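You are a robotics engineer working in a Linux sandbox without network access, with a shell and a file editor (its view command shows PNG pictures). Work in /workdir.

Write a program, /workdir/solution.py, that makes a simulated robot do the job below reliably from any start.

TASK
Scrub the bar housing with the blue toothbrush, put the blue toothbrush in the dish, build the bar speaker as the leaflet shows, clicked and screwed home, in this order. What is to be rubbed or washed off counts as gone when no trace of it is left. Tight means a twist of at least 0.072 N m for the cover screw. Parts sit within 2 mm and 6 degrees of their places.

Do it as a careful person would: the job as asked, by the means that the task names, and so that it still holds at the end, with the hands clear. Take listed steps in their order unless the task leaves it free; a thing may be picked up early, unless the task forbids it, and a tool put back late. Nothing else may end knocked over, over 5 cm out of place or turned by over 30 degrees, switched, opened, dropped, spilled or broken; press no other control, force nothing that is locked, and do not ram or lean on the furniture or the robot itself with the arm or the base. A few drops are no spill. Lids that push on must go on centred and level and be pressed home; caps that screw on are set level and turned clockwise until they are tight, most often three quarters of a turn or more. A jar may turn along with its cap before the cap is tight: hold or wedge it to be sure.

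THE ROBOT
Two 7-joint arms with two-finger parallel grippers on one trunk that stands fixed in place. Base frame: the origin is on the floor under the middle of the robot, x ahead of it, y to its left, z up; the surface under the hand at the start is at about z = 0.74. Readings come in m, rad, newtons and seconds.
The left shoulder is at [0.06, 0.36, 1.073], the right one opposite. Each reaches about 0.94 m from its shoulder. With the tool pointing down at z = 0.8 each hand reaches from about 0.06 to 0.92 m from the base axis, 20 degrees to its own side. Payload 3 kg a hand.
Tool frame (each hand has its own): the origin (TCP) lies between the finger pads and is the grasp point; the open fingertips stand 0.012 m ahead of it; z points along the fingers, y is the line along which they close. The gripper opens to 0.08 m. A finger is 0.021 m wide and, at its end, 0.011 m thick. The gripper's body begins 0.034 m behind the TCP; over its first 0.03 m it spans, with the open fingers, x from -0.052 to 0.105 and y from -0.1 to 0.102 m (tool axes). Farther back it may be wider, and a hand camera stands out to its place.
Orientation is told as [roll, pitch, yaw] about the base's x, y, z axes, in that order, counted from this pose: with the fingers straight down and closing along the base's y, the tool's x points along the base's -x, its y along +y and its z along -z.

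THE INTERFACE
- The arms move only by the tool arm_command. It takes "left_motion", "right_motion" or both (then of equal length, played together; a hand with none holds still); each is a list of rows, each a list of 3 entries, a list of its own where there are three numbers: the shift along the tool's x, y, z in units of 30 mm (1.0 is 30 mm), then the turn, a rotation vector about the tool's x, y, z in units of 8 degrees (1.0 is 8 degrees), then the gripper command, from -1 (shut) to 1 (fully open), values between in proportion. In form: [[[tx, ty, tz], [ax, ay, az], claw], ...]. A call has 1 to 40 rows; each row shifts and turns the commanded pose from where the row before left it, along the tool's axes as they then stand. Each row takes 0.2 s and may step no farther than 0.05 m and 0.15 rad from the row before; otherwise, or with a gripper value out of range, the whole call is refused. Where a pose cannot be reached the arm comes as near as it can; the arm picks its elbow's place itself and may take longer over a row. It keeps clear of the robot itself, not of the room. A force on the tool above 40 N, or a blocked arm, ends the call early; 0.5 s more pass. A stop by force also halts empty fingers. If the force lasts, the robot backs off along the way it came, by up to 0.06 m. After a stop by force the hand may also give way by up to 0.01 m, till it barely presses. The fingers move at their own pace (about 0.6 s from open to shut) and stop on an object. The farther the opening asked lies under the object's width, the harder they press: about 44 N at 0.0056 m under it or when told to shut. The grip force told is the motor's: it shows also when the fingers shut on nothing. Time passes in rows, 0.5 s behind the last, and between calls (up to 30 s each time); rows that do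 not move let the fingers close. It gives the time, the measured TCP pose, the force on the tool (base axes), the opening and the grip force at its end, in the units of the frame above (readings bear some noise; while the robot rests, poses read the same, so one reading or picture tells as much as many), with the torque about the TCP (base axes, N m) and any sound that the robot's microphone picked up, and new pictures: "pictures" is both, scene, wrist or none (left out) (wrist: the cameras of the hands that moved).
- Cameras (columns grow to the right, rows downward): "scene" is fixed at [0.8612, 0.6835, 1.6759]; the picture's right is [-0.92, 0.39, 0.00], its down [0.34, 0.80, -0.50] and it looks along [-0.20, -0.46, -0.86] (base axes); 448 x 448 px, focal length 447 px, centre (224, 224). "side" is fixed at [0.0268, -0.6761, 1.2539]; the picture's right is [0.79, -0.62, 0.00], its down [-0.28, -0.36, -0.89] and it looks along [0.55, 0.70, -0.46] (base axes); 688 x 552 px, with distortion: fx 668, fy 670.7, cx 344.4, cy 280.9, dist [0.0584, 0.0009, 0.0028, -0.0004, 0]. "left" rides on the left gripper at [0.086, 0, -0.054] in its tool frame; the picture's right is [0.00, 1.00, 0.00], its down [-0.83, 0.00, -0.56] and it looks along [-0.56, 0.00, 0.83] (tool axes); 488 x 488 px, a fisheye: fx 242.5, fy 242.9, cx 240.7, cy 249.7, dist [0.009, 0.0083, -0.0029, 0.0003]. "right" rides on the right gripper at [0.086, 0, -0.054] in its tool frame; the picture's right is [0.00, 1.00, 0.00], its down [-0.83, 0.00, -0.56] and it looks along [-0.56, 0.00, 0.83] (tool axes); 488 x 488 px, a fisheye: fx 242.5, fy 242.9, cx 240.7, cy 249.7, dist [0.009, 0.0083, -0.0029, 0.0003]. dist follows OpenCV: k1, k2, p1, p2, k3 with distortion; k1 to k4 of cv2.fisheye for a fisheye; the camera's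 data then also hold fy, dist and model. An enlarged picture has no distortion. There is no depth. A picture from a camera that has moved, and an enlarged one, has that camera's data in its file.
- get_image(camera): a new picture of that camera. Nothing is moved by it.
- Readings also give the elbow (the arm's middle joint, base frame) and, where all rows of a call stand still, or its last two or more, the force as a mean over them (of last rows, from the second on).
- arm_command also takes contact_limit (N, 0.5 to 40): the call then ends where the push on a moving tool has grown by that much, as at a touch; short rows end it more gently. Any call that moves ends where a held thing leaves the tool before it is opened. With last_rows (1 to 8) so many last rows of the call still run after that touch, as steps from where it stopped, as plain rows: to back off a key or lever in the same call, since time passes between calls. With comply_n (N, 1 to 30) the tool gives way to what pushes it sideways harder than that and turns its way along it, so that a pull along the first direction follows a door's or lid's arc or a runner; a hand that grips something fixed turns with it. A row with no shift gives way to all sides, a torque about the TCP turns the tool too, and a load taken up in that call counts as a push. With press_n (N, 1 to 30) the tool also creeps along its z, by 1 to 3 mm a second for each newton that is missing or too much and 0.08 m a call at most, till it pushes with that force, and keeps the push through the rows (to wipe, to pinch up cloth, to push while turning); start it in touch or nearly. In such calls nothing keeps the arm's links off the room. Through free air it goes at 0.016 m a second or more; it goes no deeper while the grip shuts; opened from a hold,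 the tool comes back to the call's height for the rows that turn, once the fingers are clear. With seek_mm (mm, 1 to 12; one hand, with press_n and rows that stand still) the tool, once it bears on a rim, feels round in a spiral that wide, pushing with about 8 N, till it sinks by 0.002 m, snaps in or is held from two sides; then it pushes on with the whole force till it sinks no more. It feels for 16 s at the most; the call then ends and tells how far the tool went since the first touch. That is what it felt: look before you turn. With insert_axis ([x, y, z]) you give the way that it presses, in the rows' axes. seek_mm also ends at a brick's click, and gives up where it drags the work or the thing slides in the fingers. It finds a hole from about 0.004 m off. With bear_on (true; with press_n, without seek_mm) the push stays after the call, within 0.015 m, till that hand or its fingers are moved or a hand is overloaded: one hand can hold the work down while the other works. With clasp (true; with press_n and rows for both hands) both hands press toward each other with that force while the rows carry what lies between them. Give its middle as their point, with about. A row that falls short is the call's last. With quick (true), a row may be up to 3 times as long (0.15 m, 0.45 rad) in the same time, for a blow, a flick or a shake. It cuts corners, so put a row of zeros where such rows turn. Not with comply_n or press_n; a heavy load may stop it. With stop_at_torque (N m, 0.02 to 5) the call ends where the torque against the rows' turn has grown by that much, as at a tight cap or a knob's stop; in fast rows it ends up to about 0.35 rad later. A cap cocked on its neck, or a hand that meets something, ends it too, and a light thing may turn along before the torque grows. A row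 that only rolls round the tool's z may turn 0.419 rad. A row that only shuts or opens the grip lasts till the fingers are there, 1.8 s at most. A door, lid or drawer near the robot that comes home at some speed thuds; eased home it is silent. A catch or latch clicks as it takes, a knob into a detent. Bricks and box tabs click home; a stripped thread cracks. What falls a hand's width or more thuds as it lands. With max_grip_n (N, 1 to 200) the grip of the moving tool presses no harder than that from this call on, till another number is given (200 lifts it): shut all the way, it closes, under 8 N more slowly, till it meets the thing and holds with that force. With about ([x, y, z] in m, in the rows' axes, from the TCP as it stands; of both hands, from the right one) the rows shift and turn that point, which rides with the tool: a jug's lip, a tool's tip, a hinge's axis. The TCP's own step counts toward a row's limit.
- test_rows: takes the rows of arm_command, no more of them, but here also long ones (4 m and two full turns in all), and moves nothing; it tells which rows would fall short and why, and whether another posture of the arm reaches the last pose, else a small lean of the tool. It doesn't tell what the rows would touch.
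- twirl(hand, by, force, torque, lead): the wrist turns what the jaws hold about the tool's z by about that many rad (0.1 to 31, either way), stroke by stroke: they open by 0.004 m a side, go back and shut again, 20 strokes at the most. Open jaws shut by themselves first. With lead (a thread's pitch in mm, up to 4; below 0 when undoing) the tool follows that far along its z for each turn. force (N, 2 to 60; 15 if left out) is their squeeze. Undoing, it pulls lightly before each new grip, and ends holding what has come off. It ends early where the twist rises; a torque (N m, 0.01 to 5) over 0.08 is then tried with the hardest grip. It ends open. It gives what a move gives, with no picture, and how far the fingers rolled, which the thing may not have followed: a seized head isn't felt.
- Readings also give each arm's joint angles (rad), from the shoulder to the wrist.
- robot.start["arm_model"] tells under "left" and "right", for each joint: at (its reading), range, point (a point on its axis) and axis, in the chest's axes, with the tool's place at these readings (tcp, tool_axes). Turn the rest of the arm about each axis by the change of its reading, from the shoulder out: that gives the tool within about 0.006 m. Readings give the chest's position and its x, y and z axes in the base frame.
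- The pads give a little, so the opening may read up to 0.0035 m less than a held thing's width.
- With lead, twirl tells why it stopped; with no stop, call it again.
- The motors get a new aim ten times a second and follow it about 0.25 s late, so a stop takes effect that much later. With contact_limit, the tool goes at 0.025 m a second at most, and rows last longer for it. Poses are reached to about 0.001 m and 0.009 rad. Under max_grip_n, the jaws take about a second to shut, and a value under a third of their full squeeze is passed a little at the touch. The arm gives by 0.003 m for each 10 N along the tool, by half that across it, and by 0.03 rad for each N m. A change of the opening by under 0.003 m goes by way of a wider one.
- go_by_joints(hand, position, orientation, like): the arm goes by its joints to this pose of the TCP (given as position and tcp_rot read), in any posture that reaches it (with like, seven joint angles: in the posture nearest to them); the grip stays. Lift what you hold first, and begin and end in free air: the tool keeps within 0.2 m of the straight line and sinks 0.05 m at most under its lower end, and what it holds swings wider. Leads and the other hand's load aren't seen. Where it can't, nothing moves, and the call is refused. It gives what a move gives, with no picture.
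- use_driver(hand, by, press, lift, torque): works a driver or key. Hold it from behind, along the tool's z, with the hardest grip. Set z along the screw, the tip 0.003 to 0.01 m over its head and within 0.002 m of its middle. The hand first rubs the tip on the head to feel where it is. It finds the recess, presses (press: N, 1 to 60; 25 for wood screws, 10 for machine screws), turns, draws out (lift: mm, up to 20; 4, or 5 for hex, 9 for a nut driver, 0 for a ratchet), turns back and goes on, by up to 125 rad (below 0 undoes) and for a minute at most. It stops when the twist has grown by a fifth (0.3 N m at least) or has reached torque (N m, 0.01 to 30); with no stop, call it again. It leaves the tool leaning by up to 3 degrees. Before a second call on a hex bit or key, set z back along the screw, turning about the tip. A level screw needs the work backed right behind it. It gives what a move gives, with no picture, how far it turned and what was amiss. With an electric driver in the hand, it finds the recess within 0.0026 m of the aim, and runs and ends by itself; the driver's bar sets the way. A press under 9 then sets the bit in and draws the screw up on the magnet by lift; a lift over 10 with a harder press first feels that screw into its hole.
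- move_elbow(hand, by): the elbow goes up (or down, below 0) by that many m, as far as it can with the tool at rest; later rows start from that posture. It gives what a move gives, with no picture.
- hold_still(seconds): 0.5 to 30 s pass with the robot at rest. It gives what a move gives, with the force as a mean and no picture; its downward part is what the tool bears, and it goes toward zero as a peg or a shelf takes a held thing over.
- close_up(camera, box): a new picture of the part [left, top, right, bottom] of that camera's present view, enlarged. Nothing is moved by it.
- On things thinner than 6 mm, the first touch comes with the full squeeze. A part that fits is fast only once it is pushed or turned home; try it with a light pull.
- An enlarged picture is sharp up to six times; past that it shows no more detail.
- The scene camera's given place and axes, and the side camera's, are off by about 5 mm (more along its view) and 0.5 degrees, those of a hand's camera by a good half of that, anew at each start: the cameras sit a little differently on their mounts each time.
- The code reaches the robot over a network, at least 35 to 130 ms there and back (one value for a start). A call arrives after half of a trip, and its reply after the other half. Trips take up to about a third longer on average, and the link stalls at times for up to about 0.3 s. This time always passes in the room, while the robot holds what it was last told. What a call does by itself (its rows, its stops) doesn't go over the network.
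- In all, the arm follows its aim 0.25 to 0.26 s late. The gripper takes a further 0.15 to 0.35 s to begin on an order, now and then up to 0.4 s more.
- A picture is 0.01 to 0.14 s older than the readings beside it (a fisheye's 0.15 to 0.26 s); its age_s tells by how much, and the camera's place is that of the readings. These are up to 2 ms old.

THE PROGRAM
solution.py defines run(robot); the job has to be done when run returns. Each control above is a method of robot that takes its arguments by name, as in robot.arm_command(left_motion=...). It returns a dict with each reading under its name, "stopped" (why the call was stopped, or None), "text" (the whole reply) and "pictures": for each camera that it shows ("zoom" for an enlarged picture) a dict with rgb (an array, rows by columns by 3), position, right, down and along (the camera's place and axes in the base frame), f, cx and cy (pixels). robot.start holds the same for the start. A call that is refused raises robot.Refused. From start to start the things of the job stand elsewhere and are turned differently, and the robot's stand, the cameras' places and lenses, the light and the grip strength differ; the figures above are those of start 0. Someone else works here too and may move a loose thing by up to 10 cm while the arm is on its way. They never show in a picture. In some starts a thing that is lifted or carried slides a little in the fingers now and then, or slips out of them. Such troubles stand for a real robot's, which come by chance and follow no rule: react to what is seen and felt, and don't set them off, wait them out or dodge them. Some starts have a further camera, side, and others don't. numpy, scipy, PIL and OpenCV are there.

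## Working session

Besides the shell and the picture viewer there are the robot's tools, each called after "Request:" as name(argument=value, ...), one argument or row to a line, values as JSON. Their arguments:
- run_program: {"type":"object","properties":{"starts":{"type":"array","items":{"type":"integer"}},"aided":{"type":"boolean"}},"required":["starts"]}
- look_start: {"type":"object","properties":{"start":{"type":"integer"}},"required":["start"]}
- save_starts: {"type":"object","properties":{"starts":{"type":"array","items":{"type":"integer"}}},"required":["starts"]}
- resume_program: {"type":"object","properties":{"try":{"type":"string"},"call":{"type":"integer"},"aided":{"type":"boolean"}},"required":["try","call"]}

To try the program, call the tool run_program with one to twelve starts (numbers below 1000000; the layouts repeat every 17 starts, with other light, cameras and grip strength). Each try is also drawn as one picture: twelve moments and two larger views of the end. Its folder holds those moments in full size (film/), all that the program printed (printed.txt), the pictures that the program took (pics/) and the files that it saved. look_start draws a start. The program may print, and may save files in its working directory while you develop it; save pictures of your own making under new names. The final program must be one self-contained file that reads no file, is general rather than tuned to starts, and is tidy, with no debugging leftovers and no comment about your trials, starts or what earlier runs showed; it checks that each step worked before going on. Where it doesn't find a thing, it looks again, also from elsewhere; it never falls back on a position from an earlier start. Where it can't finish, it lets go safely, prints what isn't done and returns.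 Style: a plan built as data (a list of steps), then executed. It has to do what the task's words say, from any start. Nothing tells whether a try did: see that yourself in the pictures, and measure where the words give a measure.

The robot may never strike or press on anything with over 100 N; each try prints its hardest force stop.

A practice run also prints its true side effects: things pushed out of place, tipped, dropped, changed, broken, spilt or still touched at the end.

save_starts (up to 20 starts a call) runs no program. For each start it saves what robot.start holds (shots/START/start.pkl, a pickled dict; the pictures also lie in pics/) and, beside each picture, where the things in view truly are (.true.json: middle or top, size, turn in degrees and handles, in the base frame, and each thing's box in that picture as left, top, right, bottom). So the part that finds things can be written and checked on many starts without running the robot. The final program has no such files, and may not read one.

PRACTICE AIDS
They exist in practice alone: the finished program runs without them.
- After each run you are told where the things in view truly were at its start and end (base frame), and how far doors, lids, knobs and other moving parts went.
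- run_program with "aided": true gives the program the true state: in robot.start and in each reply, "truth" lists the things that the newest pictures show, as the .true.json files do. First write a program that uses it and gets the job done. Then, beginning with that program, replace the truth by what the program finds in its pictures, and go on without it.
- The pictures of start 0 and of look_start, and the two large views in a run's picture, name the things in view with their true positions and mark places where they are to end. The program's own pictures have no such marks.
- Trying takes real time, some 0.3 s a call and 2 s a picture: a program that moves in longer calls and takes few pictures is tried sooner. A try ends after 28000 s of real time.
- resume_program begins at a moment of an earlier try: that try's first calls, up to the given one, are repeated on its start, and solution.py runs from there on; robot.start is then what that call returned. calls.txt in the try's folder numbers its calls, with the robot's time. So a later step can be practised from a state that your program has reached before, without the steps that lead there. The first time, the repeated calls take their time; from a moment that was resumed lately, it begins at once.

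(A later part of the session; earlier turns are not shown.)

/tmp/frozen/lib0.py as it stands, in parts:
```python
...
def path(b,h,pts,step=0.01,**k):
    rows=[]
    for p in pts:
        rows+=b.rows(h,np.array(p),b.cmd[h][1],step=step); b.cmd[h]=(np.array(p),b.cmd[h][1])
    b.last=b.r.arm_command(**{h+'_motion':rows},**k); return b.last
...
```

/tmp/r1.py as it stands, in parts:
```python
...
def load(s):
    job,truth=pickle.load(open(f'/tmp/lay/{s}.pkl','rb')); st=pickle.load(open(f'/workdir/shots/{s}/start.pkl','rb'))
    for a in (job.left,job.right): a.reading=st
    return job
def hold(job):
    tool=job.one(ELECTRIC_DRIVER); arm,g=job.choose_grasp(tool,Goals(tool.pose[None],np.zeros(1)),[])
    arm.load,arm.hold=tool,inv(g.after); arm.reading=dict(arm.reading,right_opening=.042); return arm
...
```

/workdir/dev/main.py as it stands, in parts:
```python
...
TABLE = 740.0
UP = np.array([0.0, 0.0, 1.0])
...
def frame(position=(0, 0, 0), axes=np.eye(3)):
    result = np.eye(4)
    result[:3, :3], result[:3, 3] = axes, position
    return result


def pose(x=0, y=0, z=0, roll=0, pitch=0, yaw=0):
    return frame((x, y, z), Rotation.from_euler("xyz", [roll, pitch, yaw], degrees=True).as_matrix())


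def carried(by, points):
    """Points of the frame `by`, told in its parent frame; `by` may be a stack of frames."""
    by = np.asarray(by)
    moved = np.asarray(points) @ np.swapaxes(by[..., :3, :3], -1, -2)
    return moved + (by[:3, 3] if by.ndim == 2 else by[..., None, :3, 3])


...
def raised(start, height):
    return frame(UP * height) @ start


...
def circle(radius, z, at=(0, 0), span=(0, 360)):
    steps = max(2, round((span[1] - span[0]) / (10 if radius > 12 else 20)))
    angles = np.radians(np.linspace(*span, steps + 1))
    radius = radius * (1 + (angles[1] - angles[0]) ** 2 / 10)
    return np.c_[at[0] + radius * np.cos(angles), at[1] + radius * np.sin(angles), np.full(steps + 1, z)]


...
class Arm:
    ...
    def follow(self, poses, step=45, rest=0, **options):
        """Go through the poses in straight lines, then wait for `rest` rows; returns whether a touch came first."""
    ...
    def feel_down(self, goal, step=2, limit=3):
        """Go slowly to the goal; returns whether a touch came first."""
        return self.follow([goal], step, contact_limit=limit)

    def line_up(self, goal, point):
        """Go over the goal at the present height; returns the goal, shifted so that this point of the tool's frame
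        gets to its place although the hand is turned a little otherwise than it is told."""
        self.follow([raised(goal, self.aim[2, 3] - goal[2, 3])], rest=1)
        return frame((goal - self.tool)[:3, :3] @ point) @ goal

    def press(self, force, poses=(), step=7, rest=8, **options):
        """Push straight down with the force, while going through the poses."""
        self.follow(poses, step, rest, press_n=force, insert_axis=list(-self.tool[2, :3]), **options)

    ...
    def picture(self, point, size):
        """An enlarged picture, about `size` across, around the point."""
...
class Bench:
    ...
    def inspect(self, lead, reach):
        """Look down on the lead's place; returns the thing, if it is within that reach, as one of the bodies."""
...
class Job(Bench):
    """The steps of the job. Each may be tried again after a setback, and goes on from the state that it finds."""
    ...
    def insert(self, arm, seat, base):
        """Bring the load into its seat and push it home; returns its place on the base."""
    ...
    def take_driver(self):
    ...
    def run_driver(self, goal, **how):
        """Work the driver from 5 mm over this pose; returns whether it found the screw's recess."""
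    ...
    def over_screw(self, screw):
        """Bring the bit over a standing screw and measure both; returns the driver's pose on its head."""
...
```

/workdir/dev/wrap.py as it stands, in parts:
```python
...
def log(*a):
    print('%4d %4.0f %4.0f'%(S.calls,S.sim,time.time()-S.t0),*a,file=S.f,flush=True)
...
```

```bash
cd /workdir; W=230 dev/lgm 061 19 19 | sed -n '27,75p' | cut -c1-260
```

```text
 141 307 63 fit electric driver [ 821.8 -316.6 21. 0.2 -0.1 0.1] d [ 0.6 1.6 0.4 0.3 -0.2 -0.2] e0.77 c0.59 o1.00 n2884 v037 v038
 141 307 63 fit screw [ 820.8 -318.2 0. 0.6 -0.1 -0. ] d [-0.1 0.2 0. 0.6 -0.1 0. ] e0.74 c0.73 o1.00 n373 v037
 142 308 64 . arm r 2 [ 819.9 -319.7 211.5] [ 0.1 -0.1 90.3] F [ 0.4 -0.5 -3.1] o41.8 q3,47,1 
 143 311 68 . arm r 8 conta=3 [ 820.1 -319.2 203.4] [ 0. -0.1 90.3] F [ 0.4 -0.3 -2.6] o41.8 q3,47,1 TOUCH
 144 316 76 . arm r 21 press=4 [ 819.7 -319.4 203.1] [ 0.2 0. 90.3] F [ 0.3 -0.5 0.2] o41.8 q2,47,2 
 146 317 79 pic v039 right
 147 319 81 . arm r 5 [ 819.4 -319.8 221.8] [ 0.3 0. 90.2] F [ 0. 0.3 -3.6] o41.8 q2,46,2 
 149 320 83 pic v040 right
 150 323 87 . arm r 8 [ 800.6 -243.3 300.8] [ 0. 8. 104.9] F [ 0.1 0.4 -2.8] o41.8 q9,40,3 
 152 325 90 pic v041 right
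 152 325 93 search screw | [ 821.7 -318.1 2. 1.7 -8. -0.1] e0.73 c0.81 q0.56 v041
 152 325 93 SETBACK the screw has not come up on the bit
 153 331 99 . arm r 4 [ 769.8 -323.7 277.5] [ 0.3 0.2 90.3] F [ 0. 0.4 -3. ] o41.8 q1,32,3 
 154 332 100 . arm r 3 conta=6 [ 770.9 -323.3 266.2] [ 0.3 0.2 90.3] F [-0.8 0.6 -2.7] o41.8 q1,33,3 
 156 333 103 pic v042 right
 156 333 103 fit electric driver [ 770.1 -322.5 75.6 0.1 0.2 0.1] d [-0.3 0.4 -0.1 0.2 0.1 -0. ] e0.77 c0.66 o1.00 n1183 v042
 156 333 104 fit tool block [ 770.1 -364.7 -0. -0. 0.1 -0.1] d [0.7 0.7 0. 0. 0. 0.1] e0.79 c0.92 o1.00 n760 v042
 157 335 105 . arm r 2 [ 770.8 -323.3 266.2] [ 0.3 0.2 90.3] F [ 0.5 -0.2 -3.6] o41.8 q1,33,3 
 158 336 107 . arm r 2 conta=3 [ 771.3 -323.2 263. ] [ 0.3 0.2 90.3] F [ 0.1 0.5 -2.4] o41.8 q1,33,3 
 159 344 117 . arm r 35 conta=3 [ 771.3 -323.6 197.4] [ 0.4 0.2 90.3] F [-0.2 -0.5 -2.9] o41.8 q1,37,3 TOUCH
 160 346 120 . arm r 8 press=3 [ 771.3 -323.6 197.4] [ 0.3 0.2 90.3] F [-0.8 0. 0.3] o41.8 q1,37,3 
 162 349 124 . arm r 1 [ 770.3 -323.9 196.5] [ 0.4 0.2 90.3] F [ 0.4 0.8 -0.7] o44.8 q1,37,3 
 163 350 125 . arm r 2 [ 770.2 -324.3 249.2] [ 0.3 0.2 90.3] F [0.8 0.5 0.7] o44.8 q1,34,3 
 164 353 127 . arm r 11 [ 634. -264. 91.4] [-0.2 24.2 90.1] F [ 0.4 -0.7 -0.5] o44.8 q17,30,-3 
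 166 354 129 pic v043 right
 166 354 132 search screw | [ 633.3 -319.7 0. 0. -0. -0. ] e0.78 c0.85 q0.70 v043
 166 354 132 grasp screw right [ -3.4 0.9 20.8 0. 0. -15. ] open 19 cost 1.1
 166 354 133 grasp screw right [ -3.4 0.9 20.8 0. 0. -15. ] open 19 cost 1.1
 167 359 136 . arm r 1 [ 634.1 -264.3 91.3] [-0.2 24.2 90.1] F [-0.3 -0.2 0.8] o18.7 q17,30,-3 
 168 363 139 . arm r 15 [ 629.2 -320.4 61.6] [ -0.3 0. -15. ] F [ 0. -1.1 0.2] o18.7 q12,30,-7 
 170 365 141 pic v044 right
 170 365 142 fit screw [ 633.9 -320.3 0. -0. -0. 0. ] d [ 0.6 -0.7 0. -0. -0. -0. ] e0.68 c0.75 o1.00 n1216 v043 v044
 171 366 143 . arm r 1 [ 630.7 -319.8 50.3] [ -0.3 0. -14.9] F [0.6 0.5 0.9] o18.7 q11,32,-7 
 172 368 144 . arm r 6 conta=4 [ 630.8 -319.1 20.7] [ -0.3 0. -14.9] F [0.3 0.2 0.3] o18.7 q11,36,-6 
 173 370 146 . arm r 1 [ 630.8 -319.1 20.6] [ -0.3 0. -14.9] F [-0.4 -0.1 0.3] o8.3 q11,36,-6 
 175 373 150 . arm r 8 [ 522.3 -210.2 95.3] [ 0. -0.1 0. ] F [-0.2 -0.1 1.3] o8.3 q21,15,-3 
 176 374 151 . arm r 4 conta=6 [ 522.9 -212.1 76.2] [ 0. 0. -0.1] F [ 0.2 -0.5 0.1] o8.3 q21,18,-3 
 178 376 154 pic v045 right
 178 376 154 fit screw [ 526.9 -212. 55.8 -0. -0.5 15. ] d [ 0.6 0.1 0.1 0.1 -0.4 0. ] e0.79 c0.70 o1.00 n317 v045
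 178 376 155 fit cover [564.4 -29.2 31.8 0. 0. -0.3] d [ 0. 1. -0. 0. 0. -0.3] e0.56 c0.89 o1.00 n1804 v045
 179 377 156 . arm r 2 [ 521.7 -210.5 76.6] [-0.2 0.4 -0.1] F [-0.5 1.2 0.5] o8.3 q21,18,-3 
 180 379 158 . arm r 6 conta=3 [ 521.8 -209.3 60.9] [-0.2 0.4 -0.1] F [-0.1 1. 0.4] o8.3 q21,21,-2 
 181 380 159 . arm r 5 conta=3 [ 521.6 -209.6 58.3] [-0.2 0.4 -0.1] F [-0.2 0.3 0.1] o8.3 q21,21,-2 TOUCH
 182 383 162 . arm r 8 press=2 [ 521.8 -209.5 58.3] [-0.2 0.4 -0.1] F [-0.4 -0.7 2.9] o8.3 q21,21,-2 
 183 386 167 . arm r 8 press=2 seek_=3 [ 521.9 -210.3 52.8] [-0.2 0.4 -0.1] F [ 0.1 -0.8 0.2] o8.3 q21,22,-2 the right tool went since the first touch: [0.0002, -0.0008, -0.0053] stopped in row 8 (right hand): it sank and bears ag
 185 388 170 . arm r 1 [ 521.9 -210.2 52.8] [-0.2 0.4 -0.1] F [-0.2 0.5 0.6] o11.3 q21,22,-2 
 186 389 171 . arm r 2 [ 522.2 -210.7 106.1] [-0.2 0.3 -0.1] F [ 1. 0.4 -0.6] o11.3 q21,14,-3 
 187 392 172 . arm r 9 [ 532.6 -196.8 123.5] [ 0.1 -11.1 59.9] F [0.1 0.5 0.6] o11.3 q4,12,15 
 189 393 175 pic v046 right
```

```bash
cd /workdir && cat > dev/x5.py <<'E'
import sys; sys.path.insert(0,'/workdir/dev')
import wrap
from wrap import *
def draw_up(self,screw):
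    arm=self.right; self.take_driver()
    for method in (0,1,2):
        goal=self.over_screw(screw)
        if method<2:
            tool=arm.line_up(goal@inv(arm.hold),arm.hold[:3,3]); arm.feel_down(raised(tool,-4),1.5)
            log('TIP',carried(arm.load.pose,(0,0,0))-goal[:3,3])
            if method==0: arm.press(8,rest=10)
            else: arm.press(4,[frame(p)@arm.aim for p in [*circle(2.5,0)[::2],(0,0,0)]],rest=3)
            log('TIP',carried(arm.load.pose,(0,0,0))-goal[:3,3])
            arm.picture(arm.load.pose[:3,3],70)
            arm.follow([raised(arm.aim,20)],2)
        else: self.run_driver(goal,by=1,press=6,lift=20)
        arm.picture(arm.load.pose[:3,3],70)
        s=self.inspect(screw,20); log('METHOD',method,'still there' if s else 'gone')
        if not s: self.on_bit=screw; return
        screw=s; screw.pose=frame(screw.middle*(1,1,0)+UP*TABLE)
    raise TimeoutError
Job.draw_up=draw_up
E
cat > solution.py <<'E'
import sys; sys.path.insert(0,'/workdir/dev')
import x5,wrap
def run(robot): wrap.run(robot,state='/workdir/runs/054_start14/s19.pkl',last=19,cap=400)
E
```

```text
(no output)
```

Request:
resume_program(
  try="054_start14",
  call=115,
)

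```text
start 14: the program ran to its end; ended at 468 s after 69 calls; force stops 0; side effects: bar tools power is still touched; picture: runs/062_start14/film.png
truly, at the start (base frame, m): blue toothbrush middle [0.81, 0.129, 0.758], turned -90.0 degrees; bar housing middle [0.565, -0.03, 0.764], turned -90.0 degrees; bar dish top [0.825, -0.115, 0.744], turned -90.0 degrees; bar cover middle [0.701, -0.004, 0.754], turned -94.0 degrees; driver gasket middle [0.53, 0.361, 0.752], turned -90.0 degrees; bar driver middle [0.677, 0.423, 0.753], turned -138.0 degrees; bass tube middle [0.84, 0.311, 0.755], turned 23.0 degrees; driver gasket middle [0.533, 0.271, 0.752], turned -92.0 degrees; bar driver middle [0.861, 0.397, 0.753], turned -109.0 degrees; bass tube middle [0.586, 0.21, 0.755], turned 83.0 degrees; bar battery middle [0.57, -0.578, 0.749], turned -105.0 degrees; main board middle [0.558, -0.498, 0.747], turned -76.0 degrees; driver clamp middle [0.669, 0.301, 0.751], turned -39.0 degrees; rubber foot middle [0.574, -0.394, 0.747], turned 78.0 degrees; driver clamp middle [0.565, 0.441, 0.751], turned -179.0 degrees; rubber foot middle [0.48, -0.318, 0.747], turned -157.0 degrees
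truly, at the end (base frame, m): blue toothbrush middle [0.81, 0.129, 0.758], turned -90.0 degrees; bar housing middle [0.565, -0.03, 0.764], turned -90.0 degrees; bar dish top [0.825, -0.115, 0.744], turned -90.0 degrees; bar cover middle [0.565, -0.029, 0.785], turned -90.0 degrees; driver gasket middle [0.53, 0.361, 0.752], turned -90.0 degrees; bar driver middle [0.677, 0.423, 0.753], turned -138.0 degrees; bass tube middle [0.84, 0.311, 0.755], turned 23.0 degrees; driver gasket middle [0.533, 0.271, 0.752], turned -92.0 degrees; bar driver middle [0.861, 0.397, 0.753], turned -109.0 degrees; bass tube middle [0.586, 0.21, 0.755], turned 83.0 degrees; bar battery middle [0.57, -0.578, 0.749], turned -105.0 degrees; main board middle [0.558, -0.498, 0.747], turned -76.0 degrees; driver clamp middle [0.669, 0.301, 0.751], turned -39.0 degrees; rubber foot middle [0.574, -0.394, 0.747], turned 78.0 degrees; driver clamp middle [0.565, 0.441, 0.751], turned -179.0 degrees; rubber foot middle [0.48, -0.318, 0.747], turned -157.0 degrees
time cap at 19
calls 184 sim 468.3 real 251
```

```bash
cd /workdir; W=230 dev/lgm 062 19 19 | sed -n '27,105p' | cut -c1-260
```

```text
 141 306 59 fit electric driver [ 820.3 -318.1 21.4 -0.3 -0.3 -0.3] d [ 0.3 -0.3 0.3 -0.2 -0.1 -0.3] e0.76 c0.59 o1.00 n2931 v037 v038
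 141 306 59 fit screw [ 820.9 -318.2 0. 0.6 -0.1 -0. ] d [ 0.1 0.4 0. 0.6 -0.1 -0. ] e0.74 c0.70 o1.00 n317 v037
 142 308 61 . arm r 2 [ 821.2 -318.5 211.5] [ 0. -0.3 90.5] F [ 0.5 1.1 -3. ] o41.4 q2,47,1 
 143 310 64 . arm r 8 conta=3 [ 820.2 -319.9 203.2] [ 0. -0.2 90.5] F [ 0.1 -0.2 -2.4] o41.4 q2,47,1 TOUCH
 143 310 64 TIP [-0.4 -0.9 -0.9]
 144 313 67 . arm r 10 press=8 [ 820.2 -319.3 202.2] [-0.3 -0.3 90.5] F [ 0.4 -0.4 5. ] o41.4 q2,47,2 
 144 313 67 TIP [ 0.5 0.1 -1.8]
 146 314 71 pic v039 right
 147 317 74 . arm r 11 [ 820. -319.2 218.3] [ 0. -0.2 90.5] F [ 0.3 0.7 -3. ] o41.4 q2,46,2 
 149 319 77 pic v040 right
 150 322 81 . arm r 8 [ 801. -243.8 300.5] [ 0.6 7.9 105.1] F [ 0.9 1.1 -3.2] o41.4 q9,41,2 
 152 323 85 pic v041 right
 152 323 87 search screw | [ 820.5 -318.3 -0. 0. -0. -0. ] e0.62 c0.81 q0.54 v041
 152 323 87 METHOD 0 still there
 153 328 92 . arm r 4 [ 820.2 -318.7 276.4] [ 0.6 0.1 90.5] F [-0.3 0.2 -2.6] o41.4 q2,45,2 
 154 331 95 . arm r 13 conta=6 [ 820.2 -318.7 211.8] [ 0.6 0.1 90.5] F [ 0.2 -0.2 -2.7] o41.4 q2,47,2 
 156 333 98 pic v042 right
 158 334 101 pic v043 right
 158 334 101 fit electric driver [ 818.6 -318.9 21.6 -0.2 0.5 0.2] d [-0.1 0.2 -0. 0.1 0. 0. ] e0.75 c0.59 o1.00 n2959 v042 v043
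 158 334 102 fit screw [ 819.9 -317.6 0. 0.6 -0.2 -0. ] d [-0.6 0.7 0. 0.6 -0.2 0. ] e0.75 c0.68 o1.00 n301 v042
 159 336 103 . arm r 2 [ 820.2 -317.9 212. ] [ 0.6 0.1 90.5] F [-0.4 0.4 -3.6] o41.4 q2,47,2 
 160 338 105 . arm r 8 conta=3 [ 821.1 -318.2 202.2] [ 0.6 0.1 90.5] F [ 0. -0.4 -2.8] o41.4 q2,48,2 TOUCH
 160 338 105 TIP [-0.4 -0.5 -1.8]
 161 342 110 . arm r 14 press=4 [ 820.9 -317.9 202.1] [ 0.5 0.2 90.5] F [ 1.1 -0.4 1.9] o41.4 q2,48,3 
 161 342 110 TIP [-0.5 -0.6 -1.9]
 163 343 113 pic v044 right
 164 346 116 . arm r 11 [ 821.4 -318.2 219.9] [ 0.6 0.1 90.5] F [-0.4 -0.6 -3.3] o41.4 q2,47,3 
 166 348 119 pic v045 right
 167 350 122 . arm r 8 [ 802.2 -242.9 301.1] [ -0.1 7.9 104.7] F [-0.2 0.6 -3.4] o41.4 q9,41,3 
 169 352 125 pic v046 right
 169 352 127 search screw | [ 820.2 -318.2 -0. 0. -0. -0. ] e0.58 c0.83 q0.51 v046
 169 352 128 METHOD 1 still there
 170 357 132 . arm r 4 [ 818.7 -319.7 275.6] [ 0.2 0. 89.8] F [ 0.3 -0.3 -3.2] o41.4 q1,44,3 
 171 360 135 . arm r 13 conta=6 [ 820.9 -318.2 212.1] [ 0.1 0. 89.8] F [ 0. -0.1 -2.6] o41.4 q1,47,3 
 173 362 138 pic v047 right
 175 363 141 pic v048 right
 175 363 141 fit electric driver [ 820.5 -317.7 21.8 0. 0.1 -0.5] d [ 0.1 0.2 0. 0.1 -0. 0.1] e0.76 c0.60 o1.00 n2930 v047 v048
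 175 363 142 fit screw [ 819.8 -317.7 0. 0.6 -0.1 -0. ] d [-0.4 0.5 0. 0.6 -0.1 0. ] e0.73 c0.72 o1.00 n327 v047
 176 365 143 . arm r 2 [ 819.6 -317.6 212.3] [ 0.2 0. 89.8] F [ 1.3 -0.3 -2.9] o41.4 q1,47,3 
 177 366 144 . arm r 2 [ 819.7 -317.6 208.3] [ 0.2 0. 89.8] F [ 0.4 -0.6 -2.8] o41.4 q1,47,3 
 178 460 237 . use r 0 [ 821.6 -316.4 204.6] [ 0. 0.1 23.9] F [-0.5 0.2 -3.8] o41.4 q7,48,-6 turned: 0.0 stopped: the bit has found no recess
 179 461 239 . arm r 1 [ 821.6 -316.1 219.1] [ 0. 0.1 23.9] F [ 0.2 -0.4 -3.2] o41.4 q7,47,-6 
 181 463 242 pic v049 right
 182 467 246 . arm r 16 [ 800.4 -243.7 301.6] [ -0.1 7.9 104.5] F [-0.5 -0.1 -3.3] o41.4 q8,40,5 
 184 468 249 pic v050 right
 184 468 251 search screw | [ 820.8 -318.2 -0. 0. -0. -0. ] e0.65 c0.83 q0.57 v050
 184 468 251 METHOD 2 still there
```

```bash
cd /workdir; wc -l src/*.py; cat src/8_job.py
```

```text
   182 src/1_geometry.py
   210 src/2_things.py
    53 src/3_relief.py
   445 src/4_vision.py
   225 src/5_arms.py
   143 src/6_plans.py
   363 src/7_bench.py
   428 src/8_job.py
  2049 total
# ---------------------------------------------------------------------------------------------------------------------
# The job

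BRISTLES = np.array([0, -94, -2])  # the foremost tips, in the brush's frame
BRUSH_SLOPE = 57  # at which the floor's push and its drag balance about the pads
STROKE = [(-25, 3), (-25, 3), (-25, -2.2), (-25, -2.2), (-8, -2.2), (8, -2.2), (25, -2.2), (26, 4)]  # ahead and up
SCREW_SET, SCREW_HOME = 2.3, -3.0  # the height of a screw's tip in the cover's frame
SCREW_HEAD, ON_BIT = (0, 0, 13.8), 11.5  # and how far below the bit's tip a screw reaches
TIGHT = 15  # the cost of a grasp with little room
EIGHTHS = range(0, 360, 45)
DRIVER_TURNS = np.array([pose(yaw=way) @ pose(roll=lean) @ pose(yaw=yaw - way) for lean in (0, 2, 4, 6, 9, 13, 18)
                         for way in EIGHTHS[:8 if lean else 1] for yaw in EIGHTHS])
HAND_TURNS = np.array([pose(pitch=-lean) @ pose(yaw=yaw) @ DOWN for lean in (0, 20) for yaw in EIGHTHS])
IN_DISH = tuple((pose(x, y, 12 + z + 1.6 * slope, -slope, roll) @ pose(z=-12, yaw=turn),
                 (y - x) / 10 + abs(roll) / 8 + (z + 1.6 * slope) / 2 + turn / 90)
                for x, y, z, roll, slope, turn in product((0, -10, -19), (0, 13), (2, 7, 13, 20, 28, 36, 45, 55),
                                                          (12, 0, -12, -19, -26, -33, -40), (0, 8, 16), (0, 180)))


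class Job(Bench):
    """The steps of the job. Each may be tried again after a setback, and goes on from the state that it finds."""

    def __init__(self, robot):
        super().__init__(robot)
        self.at_work = None  # the thing that the present step has begun with
        self.unchecked = None  # the arm, the part and the place of an insertion that is yet to be looked at
        self.stain = None  # the points of the housing's floor that were dirty at first
        self.bouts = []  # the tracks that are yet to be rubbed
        self.driver_axes = None  # of the electric driver as it stood, in the tool block's frame
        self.on_bit = None  # the screw that hangs on its magnet
        self.tight = []  # the screws that it has driven home

    def arm_with(self, kind):
        return next((arm for arm in (self.left, self.right) if arm.load and arm.load.kind is kind), None)

    def holding(self, kind, goals):
        """The arm that holds a thing of this kind, which is picked up first if need be."""
        if arm := self.arm_with(kind):
            return arm
        self.return_driver()
        for _ in range(5):
            if not (self.at_work and self.at_work.views):
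                self.at_work = self.find(kind, self.at_work)
            if arm := self.take(self.at_work, goals):
                return arm
            if not (self.set_aside(self.at_work) or self.rake_out()):
                print(f"neither hand can take the {kind.name} as it lies")
                self.unfit.append(self.at_work)
                self.at_work = None
        raise Setback(f"neither hand can bring the {kind.name} to its place")

    def dirt(self, views, contrast):
        """The points of the housing's floor, in its frame, that are yellower than the rest by the contrast."""
        housing = self.one(HOUSING)
        grid = around((0, 0), (40, 170), 1)
        points = grid.places(FLOOR + 0.2)
        bare = Relief([Body(HOUSING, pose())], grid, 0).under(points, 3) < FLOOR + 1
        bare &= np.hypot(points[..., 0], np.abs(points[..., 1]) - 118) > 28
        placed, stained = carried(housing.pose, points[bare]), np.zeros(grid.size, np.uint8)
        for view in views:
            shown = view.shows(placed, self.bodies)
            if shown.sum() > 300:
                tint = sample(blurred(view.tint, 2), view.project(placed)[0][:, None])[:, 0]
                yellow = tint[:, 0] - tint[:, 1]
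                stained[bare] |= shown & (yellow > np.quantile(yellow[shown], 0.4) + contrast)
        return points[cv2.morphologyEx(stained, cv2.MORPH_OPEN, grid.disc(2)) > 0]

    def brush_pose(self, y):
        """The brush across the housing, head down and toward the robot, with its foremost bristles on the floor."""
        return self.one(HOUSING).pose @ pose(0, y, FLOOR, BRUSH_SLOPE, 0, -90) @ frame(-BRISTLES)

    def rub(self, arm, y):
        """One bout of strokes across the floor. Only those with the head leading press: the others would turn the
        brush in the fingers."""
        goal, ahead = self.brush_pose(y), -self.one(HOUSING).pose[:3, 0]
        if slant(goal @ inv(arm.hold)) > 66:
            self.put_back(arm)
            raise Setback("the toothbrush has turned too far in the fingers")
        self.travel(arm, raised(goal, 30) @ inv(arm.hold))
        self.check_hold(arm, arm.picture(carried(arm.load.pose, (0, -20, 12)), 130))
        tool = arm.line_up(goal @ inv(arm.hold), carried(arm.hold, BRISTLES))
        if arm.feel_down(raised(tool, 5), 5) or not arm.feel_down(raised(tool, -6), 1, 2):
            arm.rise(20)
            raise Setback("the bristles do not meet the floor where they should")
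        arm.follow([frame(ahead * far + UP * high) @ arm.aim for far, high in [(0, 4), *STROKE * 12, (0, 20)]])

    def look_for_dirt(self, y, contrast):
        point = carried(self.one(HOUSING).pose, (0, y, FLOOR))
        views = [self.look(self.right, point, 150, 180, yaw, 25) for yaw in (60, -60)]
        self.refit(self.one(HOUSING), views)
        return self.dirt(views, contrast)

    def plan_bouts(self, dirt):
        """The tracks to rub: twice each half of the stain in which there is dirt."""
        middle = np.median(self.stain[:, 1])
        self.bouts = [middle + 9 * side for side in SIGNS if (side * (dirt[:, 1] - middle) > -3).any()] * 2

    def find_stain(self):
        dirt = self.dirt(self.one(HOUSING).views, 0.15)
        if len(dirt) < 100:
            dirt = np.vstack([self.look_for_dirt(y, 0.1) for y in (-70, 70)])
        if not len(dirt):
            raise Setback("no dirt is to be seen in the housing")
        self.stain = dirt[(np.abs(dirt - np.median(dirt, axis=0)) < (33, 24, 1)).all(1)]
        self.plan_bouts(self.stain)

    def scrub(self):
        y = np.median(self.stain[:, 1])
        while self.bouts:
            self.rub(self.holding(BRUSH, Goals(self.brush_pose(y)[None], np.zeros(1))), self.bouts[0])
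            del self.bouts[0]
        dirt = self.look_for_dirt(y, 0.06)
        dirt = dirt[norm(dirt[:, None] - self.stain, axis=2).min(1) < 2]
        if len(dirt):
            self.plan_bouts(dirt)
            raise Setback("some dirt is left")

    def lay_in_dish(self):
        seat, dish = Seat(BRUSH, DISH, (0, 0, 4), leeway=IN_DISH), self.find(DISH)
        arm = self.holding(BRUSH, seat.goals(dish))
        brush = arm.load
        arm.feel_down(self.hover(arm, seat, dish) @ inv(arm.hold), 4, 2)
        self.let_go(arm)
        brush.pose, dish = dish.pose, self.find(DISH)
        grid = around(dish.middle, 130, 1)
        maps, _ = mosaic(dish.views, ["blue"], grid, TABLE + 12, [])
        within = (np.abs(carried(inv(dish.pose), grid.places())[..., :2]) < (31, 115)).all(-1)
        if (maps["blue"][within] > 0.5).sum() < 150:
            raise Setback("the toothbrush is not in the dish")

    def hover(self, arm, seat, base):
        """Hold the load just over its seat and measure both; returns the pose that it is to have."""
        goal = inv(base.pose) @ self.best_goal(arm, seat.goals(base))
        tool = base.pose @ goal @ inv(arm.hold)
        self.travel(arm, raised(tool, self.lack(arm, tool, 6, 6)))
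        view = arm.picture(arm.load.pose[:3, 3], np.clip(2 * arm.load.shape.radius + 50, 90, 150))
        if not self.check_hold(arm, view) and not self.veer:
            raise Setback(f"the {seat.kind.name} does not sit in the fingers as it should")
        if not self.refit(base, [view]) and base.kind is DISH:
            raise Setback("the dish is no longer where it was seen")
        return base.pose @ goal

    def insert(self, arm, seat, base):
        """Bring the load into its seat and push it home; returns its place on the base."""
        for _ in range(3):
            goal = self.hover(arm, seat, base)
            tool, arm.clicked = arm.line_up(goal @ inv(arm.hold), arm.hold[:3, 3]), False
            if not arm.feel_down(raised(tool, max(self.lack(arm, tool, 1.5, 2), 2)), 3):
                arm.feel_down(raised(tool, -3 - seat.drop))
            for effort in range(4):
                down = (arm.load.pose - goal)[2, 3] < seat.slack
                if arm.clicked or (down and not seat.clicks and (effort or not seat.push)):
                    return inv(base.pose) @ raised(goal, -seat.drop)
                if not seat.push or effort == 3:
                    break
                arm.press(seat.push + 4 * effort * down, **({"seek_mm": 3} if effort and not down else {}))
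            arm.ease()
            arm.rise(10)
        raise Setback(f"the {seat.kind.name} does not go home")

    def sits(self, arm, part, base, place, play, slack=1.8):
        """Look whether the part is at this place of the base, and note where it is."""
        tilt, round_ = min(40 / part.shape.radius, 1), part.kind.turns == 24
        for turn in (0, 100):
            part.pose = base.pose @ place
            views = self.examine(arm, part, turn)
            self.refit(base, views)
            part.pose = base.pose @ place
            guesses = [Guess(part, (1.2, 1.2, 0.5, tilt, tilt, 0 if round_ else 1.5)),
                       Guess(part, (4, 4, 4, 6 * tilt, 6 * tilt, 0 if round_ else 5), odds=0.8)]
            fit = measure(guesses, views, self.without(part, arm.load))
            miss, high = change_between(part.pose, fit.body.pose), (fit.body.corners - part.corners)[:, 2].max()
            if fit.good:
                part.pose, part.views = fit.body.pose, tuple(views[::-1])
                if norm(miss[:2]) < play and high < slack and norm(miss[3:]) < 5.5:
                    return True
        return False

    def mount(self, seat):
        base = self.one(seat.base)
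        if not self.unchecked:
            arm = self.holding(seat.kind, seat.goals(base))
            try:
                self.unchecked = arm, arm.load, self.insert(arm, seat, base)
            except Setback:
                if arm.load:
                    self.put_back(arm)
                raise
        arm, part, place = self.unchecked
        if arm.load:
            self.let_go(arm)
        seen, self.unchecked = self.sits(arm, part, base, place, seat.play), None
        if not (arm.clicked if seat.clicks else seen):
            raise Setback(f"the {seat.kind.name} does not sit in its place")
        self.mounted.append(part)

    def measure_housing(self):
        housing = self.one(HOUSING)
        if not self.refit(housing, self.examine(self.left, housing), (1.5, 1.5, 0, 0, 0, 0.5)):
            raise Setback("the housing is no longer where it was seen")

    def take_driver(self):
        if self.right.load:
            return
        tool, stand = self.one(ELECTRIC_DRIVER), self.one(TOOL_BLOCK)
        tool.views = [self.look(self.right, tool.pose[:3, 3] + UP * 150, 230, yaw=yaw, lean=30) for yaw in (-60, 30)]
        self.refit(stand, tool.views, (2, 2, 0, 0, 0, 1))
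        hole = stand.pose @ frame(DRIVER_HOLE)
        fit = measure([Guess(replace(tool, pose=hole @ pose(yaw=yaw)), (0.7, 0.7, 0.5, 1.5, 1.5, 8), hole,
                             odds=0.85 if yaw else 1) for yaw in (0, 90, 180, 270)], tool.views, self.without(tool))
        if not fit.good:
            raise Setback("the electric driver is not in its block")
        tool.pose = fit.body.pose
        self.driver_axes = levelled(inv(stand.pose) @ tool.pose, UP)[:3, :3]
        if self.take(tool, Goals(tool.pose[None], np.zeros(1))) is not self.right:
            raise Setback("the right hand cannot take the electric driver")

    def driver_pose(self, site, *tips):
        """The easiest pose of the driver with its tip at the first point and room to go to the others; or None."""
        arm = self.right
        paths = np.array([frame(tip) @ DRIVER_TURNS @ inv(arm.hold) for tip in tips])
        sight = carried(paths[0], np.linspace(arm.hold[:3, 3], MOUNT[:3, 3], 30)[1:])
        costs = 2 * angle_between(DRIVER_TURNS[:, :3, 2], UP) + 3 * (site.bench.headroom(sight, 4) < 0)
        costs += np.abs(arm.posture(paths[0])[2] - arm.posture(arm.tool)[2]) / 200 + arm.strain(paths).max(0)
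        for tools in paths:
            if (free := np.isfinite(costs)).any():
                costs[free] += site.cost(arm, tools[free], arm.opening)
                costs[free] += tightness(site.close, arm.tips(tools[free]), **FINGER_ROOM)
        if np.isfinite(costs.min()):
            return frame(tips[0]) @ DRIVER_TURNS[costs.argmin()]

    def bring_bit(self, goal, height):
        """Hold the driver that high over this pose and measure how it sits; returns a close picture of the place."""
        arm = self.right
        self.travel(arm, raised(goal, height) @ inv(arm.hold))
        views = [arm.picture(goal[:3, 3], 70), arm.picture(carried(arm.load.pose, (0, 0, 130)), 130)]
        fit = measure([Guess(arm.load, (2, 0.4, 2.5, 0.7, 2.5, 1), arm.tool @ pose(z=8))], views, [])
        if not fit.good:
            raise Setback("the electric driver does not sit in the fingers as it should")
        arm.load.pose, arm.hold = fit.body.pose, inv(arm.tool) @ fit.body.pose
        return views[0]

    def run_driver(self, goal, **how):
        """Work the driver from 5 mm over this pose; returns whether it found the screw's recess."""
        arm = self.right
        arm.follow([arm.line_up(raised(goal, 5) @ inv(arm.hold), arm.hold[:3, 3])], rest=1)
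        arm.call("use_driver", hand=arm.name, **how)
        arm.aim, found = arm.tool, "no recess" not in arm.reading["text"]
        arm.rise(15)
        return found

    def over_screw(self, screw):
        """Bring the bit over a standing screw and measure both; returns the driver's pose on its head."""
        head = carried(screw.pose, SCREW_HEAD)
        goal = self.driver_pose(Site(self.without(screw, self.right.load), head, self.litter), head)
        if goal is None:
            raise Setback("the electric driver cannot get at the screw")
        fit = measure([Guess(screw, (1, 1, 0.1, 2, 2, 0))], [self.bring_bit(goal, 8)], self.without(screw))
        return frame(carried((fit.body if fit.good else screw).pose, SCREW_HEAD), goal[:3, :3])

    def tighten(self, place):
        cover = self.one(COVER)
        screw = min((body for body in self.mounted if body.kind is SCREW),
                    key=lambda body: norm(body.middle - carried(cover.pose, (*place, 0))))
        if screw not in self.tight:
            self.take_driver()
            if not self.run_driver(self.over_screw(screw), by=125, press=10, lift=4, torque=0.2):
                raise Setback("the bit has not found the screw's recess")
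            if not self.sits(self.right, screw, cover, pose(*place, SCREW_HOME), 2, 1):
                raise Setback("the screw is not home")
            self.tight.append(screw)

    def draw_up(self, screw):
        """Take a standing screw onto the driver's magnet."""
        arm = self.right
        self.take_driver()
        tool = arm.line_up(self.over_screw(screw) @ inv(arm.hold), arm.hold[:3, 3])
        arm.feel_down(raised(tool, -4), 1.5)
        arm.press(4, [arm.aim @ arm.hold @ pose(yaw=yaw) @ inv(arm.hold) for yaw in (0, 0, 30, -30, 0)], rest=3)
        arm.picture(arm.load.pose[:3, 3], 70)
        arm.follow([raised(arm.aim, 20)], 5)
        arm.picture(arm.load.pose[:3, 3], 70)
        if self.inspect(screw, 20):
            raise Setback("the screw has not come up on the bit")
        self.on_bit = screw

    def drive_from_bit(self, place):
        """Bring the screw that hangs on the bit to its hole, and drive it in."""
        arm, cover = self.right, self.one(COVER)
        tip = carried(cover.pose, (*place[:2], 6.7 + ON_BIT))
        goal = self.driver_pose(Site(self.without(arm.load), tip, self.litter), tip)
        if goal is None:
            raise Setback("the electric driver cannot get at the hole")
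        self.travel(arm, raised(goal, 40) @ inv(arm.hold))
        self.refit(cover, [self.bring_bit(goal, 10)])
        goal[:3, 3] = carried(cover.pose, (*place[:2], 6.7 + ON_BIT))
        screw, self.on_bit = self.on_bit, None
        self.bodies.append(screw)
        found = self.run_driver(goal, by=125, press=10, lift=14, torque=0.2)
        if self.sits(arm, screw, cover, pose(*place[:2], SCREW_HOME), 2, 1):
            self.tight += [screw] * found
        elif not self.sits(arm, screw, cover, frame(place), 3.5):
            raise Setback("the screw has not gone into its hole")
        self.mounted.append(screw)

    def set_screw(self, seat):
        """Stand a screw in its hole with the fingers; one that they cannot well get at, the driver's magnet brings."""
        if not (self.on_bit or self.unchecked or self.arm_with(SCREW)):
            self.return_driver()
            screw = self.at_work = self.find(SCREW, self.at_work)
            choice = self.choose_grasp(screw, seat.goals(self.one(COVER)), [])
            if screw.pose[2, 2] > 0.95 and (not choice or choice[1].cost > TIGHT):
                self.draw_up(screw)
        if self.on_bit:
            self.drive_from_bit(seat.place)
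        else:
            self.mount(seat)

    def ways_out(self, body, stroke):
        """The directions in which a stroke brings the body nearer to a place with room for the hand, best first."""
        clutter, relief = self.clutter(body), Relief(self.without(body), BENCH)
        passable = clutter.under(BENCH.places(), body.shape.radius) < body.corners[:, 2].min() + 2
        far = np.full(BENCH.size, 1e4, np.float32)
        for place in around(body.middle, 360, 30).places(TABLE + 20).reshape(-1, 3):
            tools = frame(place) @ HAND_TURNS
            if passable[BENCH.index(place)] and len(tools := tools[np.isfinite(self.right.strain(tools))]) > 4:
                if (relief.headroom(self.right.bulk(tools), 15) > 0).sum() > 4:
                    far[BENCH.index(place)] = 0
        for _ in range(90):
            far = np.where(passable, np.minimum(far, cv2.erode(far, BENCH.disc(6)) + 6), far)
        far = np.minimum(far, cv2.erode(far, BENCH.disc(body.shape.radius + 6)) + 60)
        ways = unit(circle(20, 0))[1:]
        paths = body.middle + ways[:, None] * np.linspace(0, stroke, 8)[:, None]
        core = (carried(body.pose, body.shape.skin[0][::20]) - body.middle) * (0.7, 0.7, 1)
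        free = (relief.headroom(paths[..., None, :] + core) > -1.5).all(1)
        left = far[BENCH.index(paths[:, 3:])].mean(1)
        return [ways[k] for k in np.argsort(left) if free[k] and left[k] < min(far[BENCH.index(body.middle)], 1e3) + 5]

    def shove(self, body):
        """Push the body a little way with the driver's bit; returns whether there was a way to."""
        arm, floor, stroke = self.right, body.corners[:, 2].min(), max(2 * body.shape.radius, 25)
        site = Site(self.without(body, arm.load), body.middle, self.litter)
        for way in self.ways_out(body, stroke):
            behind = body.middle - way * np.arange(100)[:, None]
            start = np.r_[behind[np.argmax(body.gap(behind) > 7), :2], floor + 2.5]
            goal = self.driver_pose(site, *(start + way * length for length in np.linspace(0, stroke + 4, 3)))
            if goal is not None:
                self.bring_bit(goal, 25)
                arm.feel_down(arm.line_up(goal @ inv(arm.hold), arm.hold[:3, 3]), 4)
                arm.feel_down(frame(way * (stroke + 4)) @ arm.aim, 4, 4)
                arm.follow([frame(-4 * way) @ arm.aim, frame(30 * UP - 4 * way) @ arm.aim])
                body.pose = frame(way * stroke) @ body.pose
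                return True
        return False

    def rake_out(self):
        """Shove the thing at work out of its corner until a hand can get at it; returns whether one can."""
        self.take_driver()
        for _ in range(16):
            tool, body = self.right.load, self.at_work
            tool.pose = self.right.origin  # what counts is the room with the driver back in its block
            choice = self.choose_grasp(body, Goals(body.pose[None], np.zeros(1)), [])
            if (choice and choice[1].cost < 2 * TIGHT) or not self.shove(body):
                break
            self.at_work = self.inspect(body, 45) or self.find(body.kind)
        self.return_driver()
        return bool(choice)

    def return_driver(self):
        if arm := self.arm_with(ELECTRIC_DRIVER):
            seat = Seat(ELECTRIC_DRIVER, TOOL_BLOCK, DRIVER_HOLE, slack=5, leeway=[(frame(axes=self.driver_axes), 0)])
            self.insert(arm, seat, self.one(TOOL_BLOCK))
            self.let_go(arm)

    def hands_clear(self):
        for arm in (self.left, self.right):
            if arm.load:
                self.put_back(arm)
            self.park(arm)


def mounting(kind, base, *places, **how):
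    return [(f"fit the {kind.name}", Job.mount, Seat(kind, base, place, **how)) for place in places]


PLAN = [
    ("look around", Job.look_around),
    ("find the dirt", Job.find_stain),
    ("scrub the housing", Job.scrub),
    ("put the toothbrush in the dish", Job.lay_in_dish),
    *mounting(BATTERY, HOUSING, (0, 56, FLOOR)),
    *mounting(GASKET, HOUSING, (0, 118, FLOOR), (0, -118, FLOOR), push=0, drop=11.5, play=1.7),
    *mounting(BOARD, HOUSING, (0, 0, 25.6)),
    *mounting(DRIVER, HOUSING, (0, 118, 17.7), (0, -118, 17.7), play=1.7),
    *mounting(PLUG, BOARD, (11, -8, 3), push=12, clicks=True, drop=1.5),
    *mounting(CLAMP, HOUSING, (0, 118, 30.8), (0, -118, 30.8), push=6, clicks=True),
    *mounting(TUBE, HOUSING, (0, 181, FLOOR), (0, -181, FLOOR), push=10),
    ("measure the housing", Job.measure_housing),
    *mounting(COVER, HOUSING, (0, 0, 31.1), push=6),
    *mounting(FOOT, COVER, (0, 181, 22.3), (0, -181, 22.3), push=10, clicks=True),
    *(("set a cover screw", Job.set_screw, Seat(SCREW, COVER, (*place, SCREW_SET), push=2)) for place in SCREW_PLACES),
    *(("tighten a cover screw", Job.tighten, place) for place in SCREW_PLACES),
    ("put the electric driver back", Job.return_driver),
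    ("take the hands clear", Job.hands_clear),
]


def carry_out(job, name, action, *arguments):
    """Do one step of the plan, with further tries after setbacks; returns whether it is done."""
    job.at_work, job.unchecked, job.shunned = None, None, []
    for job.veer in (0, 60, -60, 120, -120, 30):
        job.unfit = []
        try:
            action(job, *arguments)
            return True
        except Setback as setback:
            print(f"{name}: {setback}")
    return False


def run(robot):
    job = Job(robot)
    for number, step in enumerate(PLAN):
        if not carry_out(job, *step):
            carry_out(job, *PLAN[-1])
            print("Not done:", "; ".join(name for name, *_ in PLAN[number:-1]))
            return
    print("The job is done.")
```

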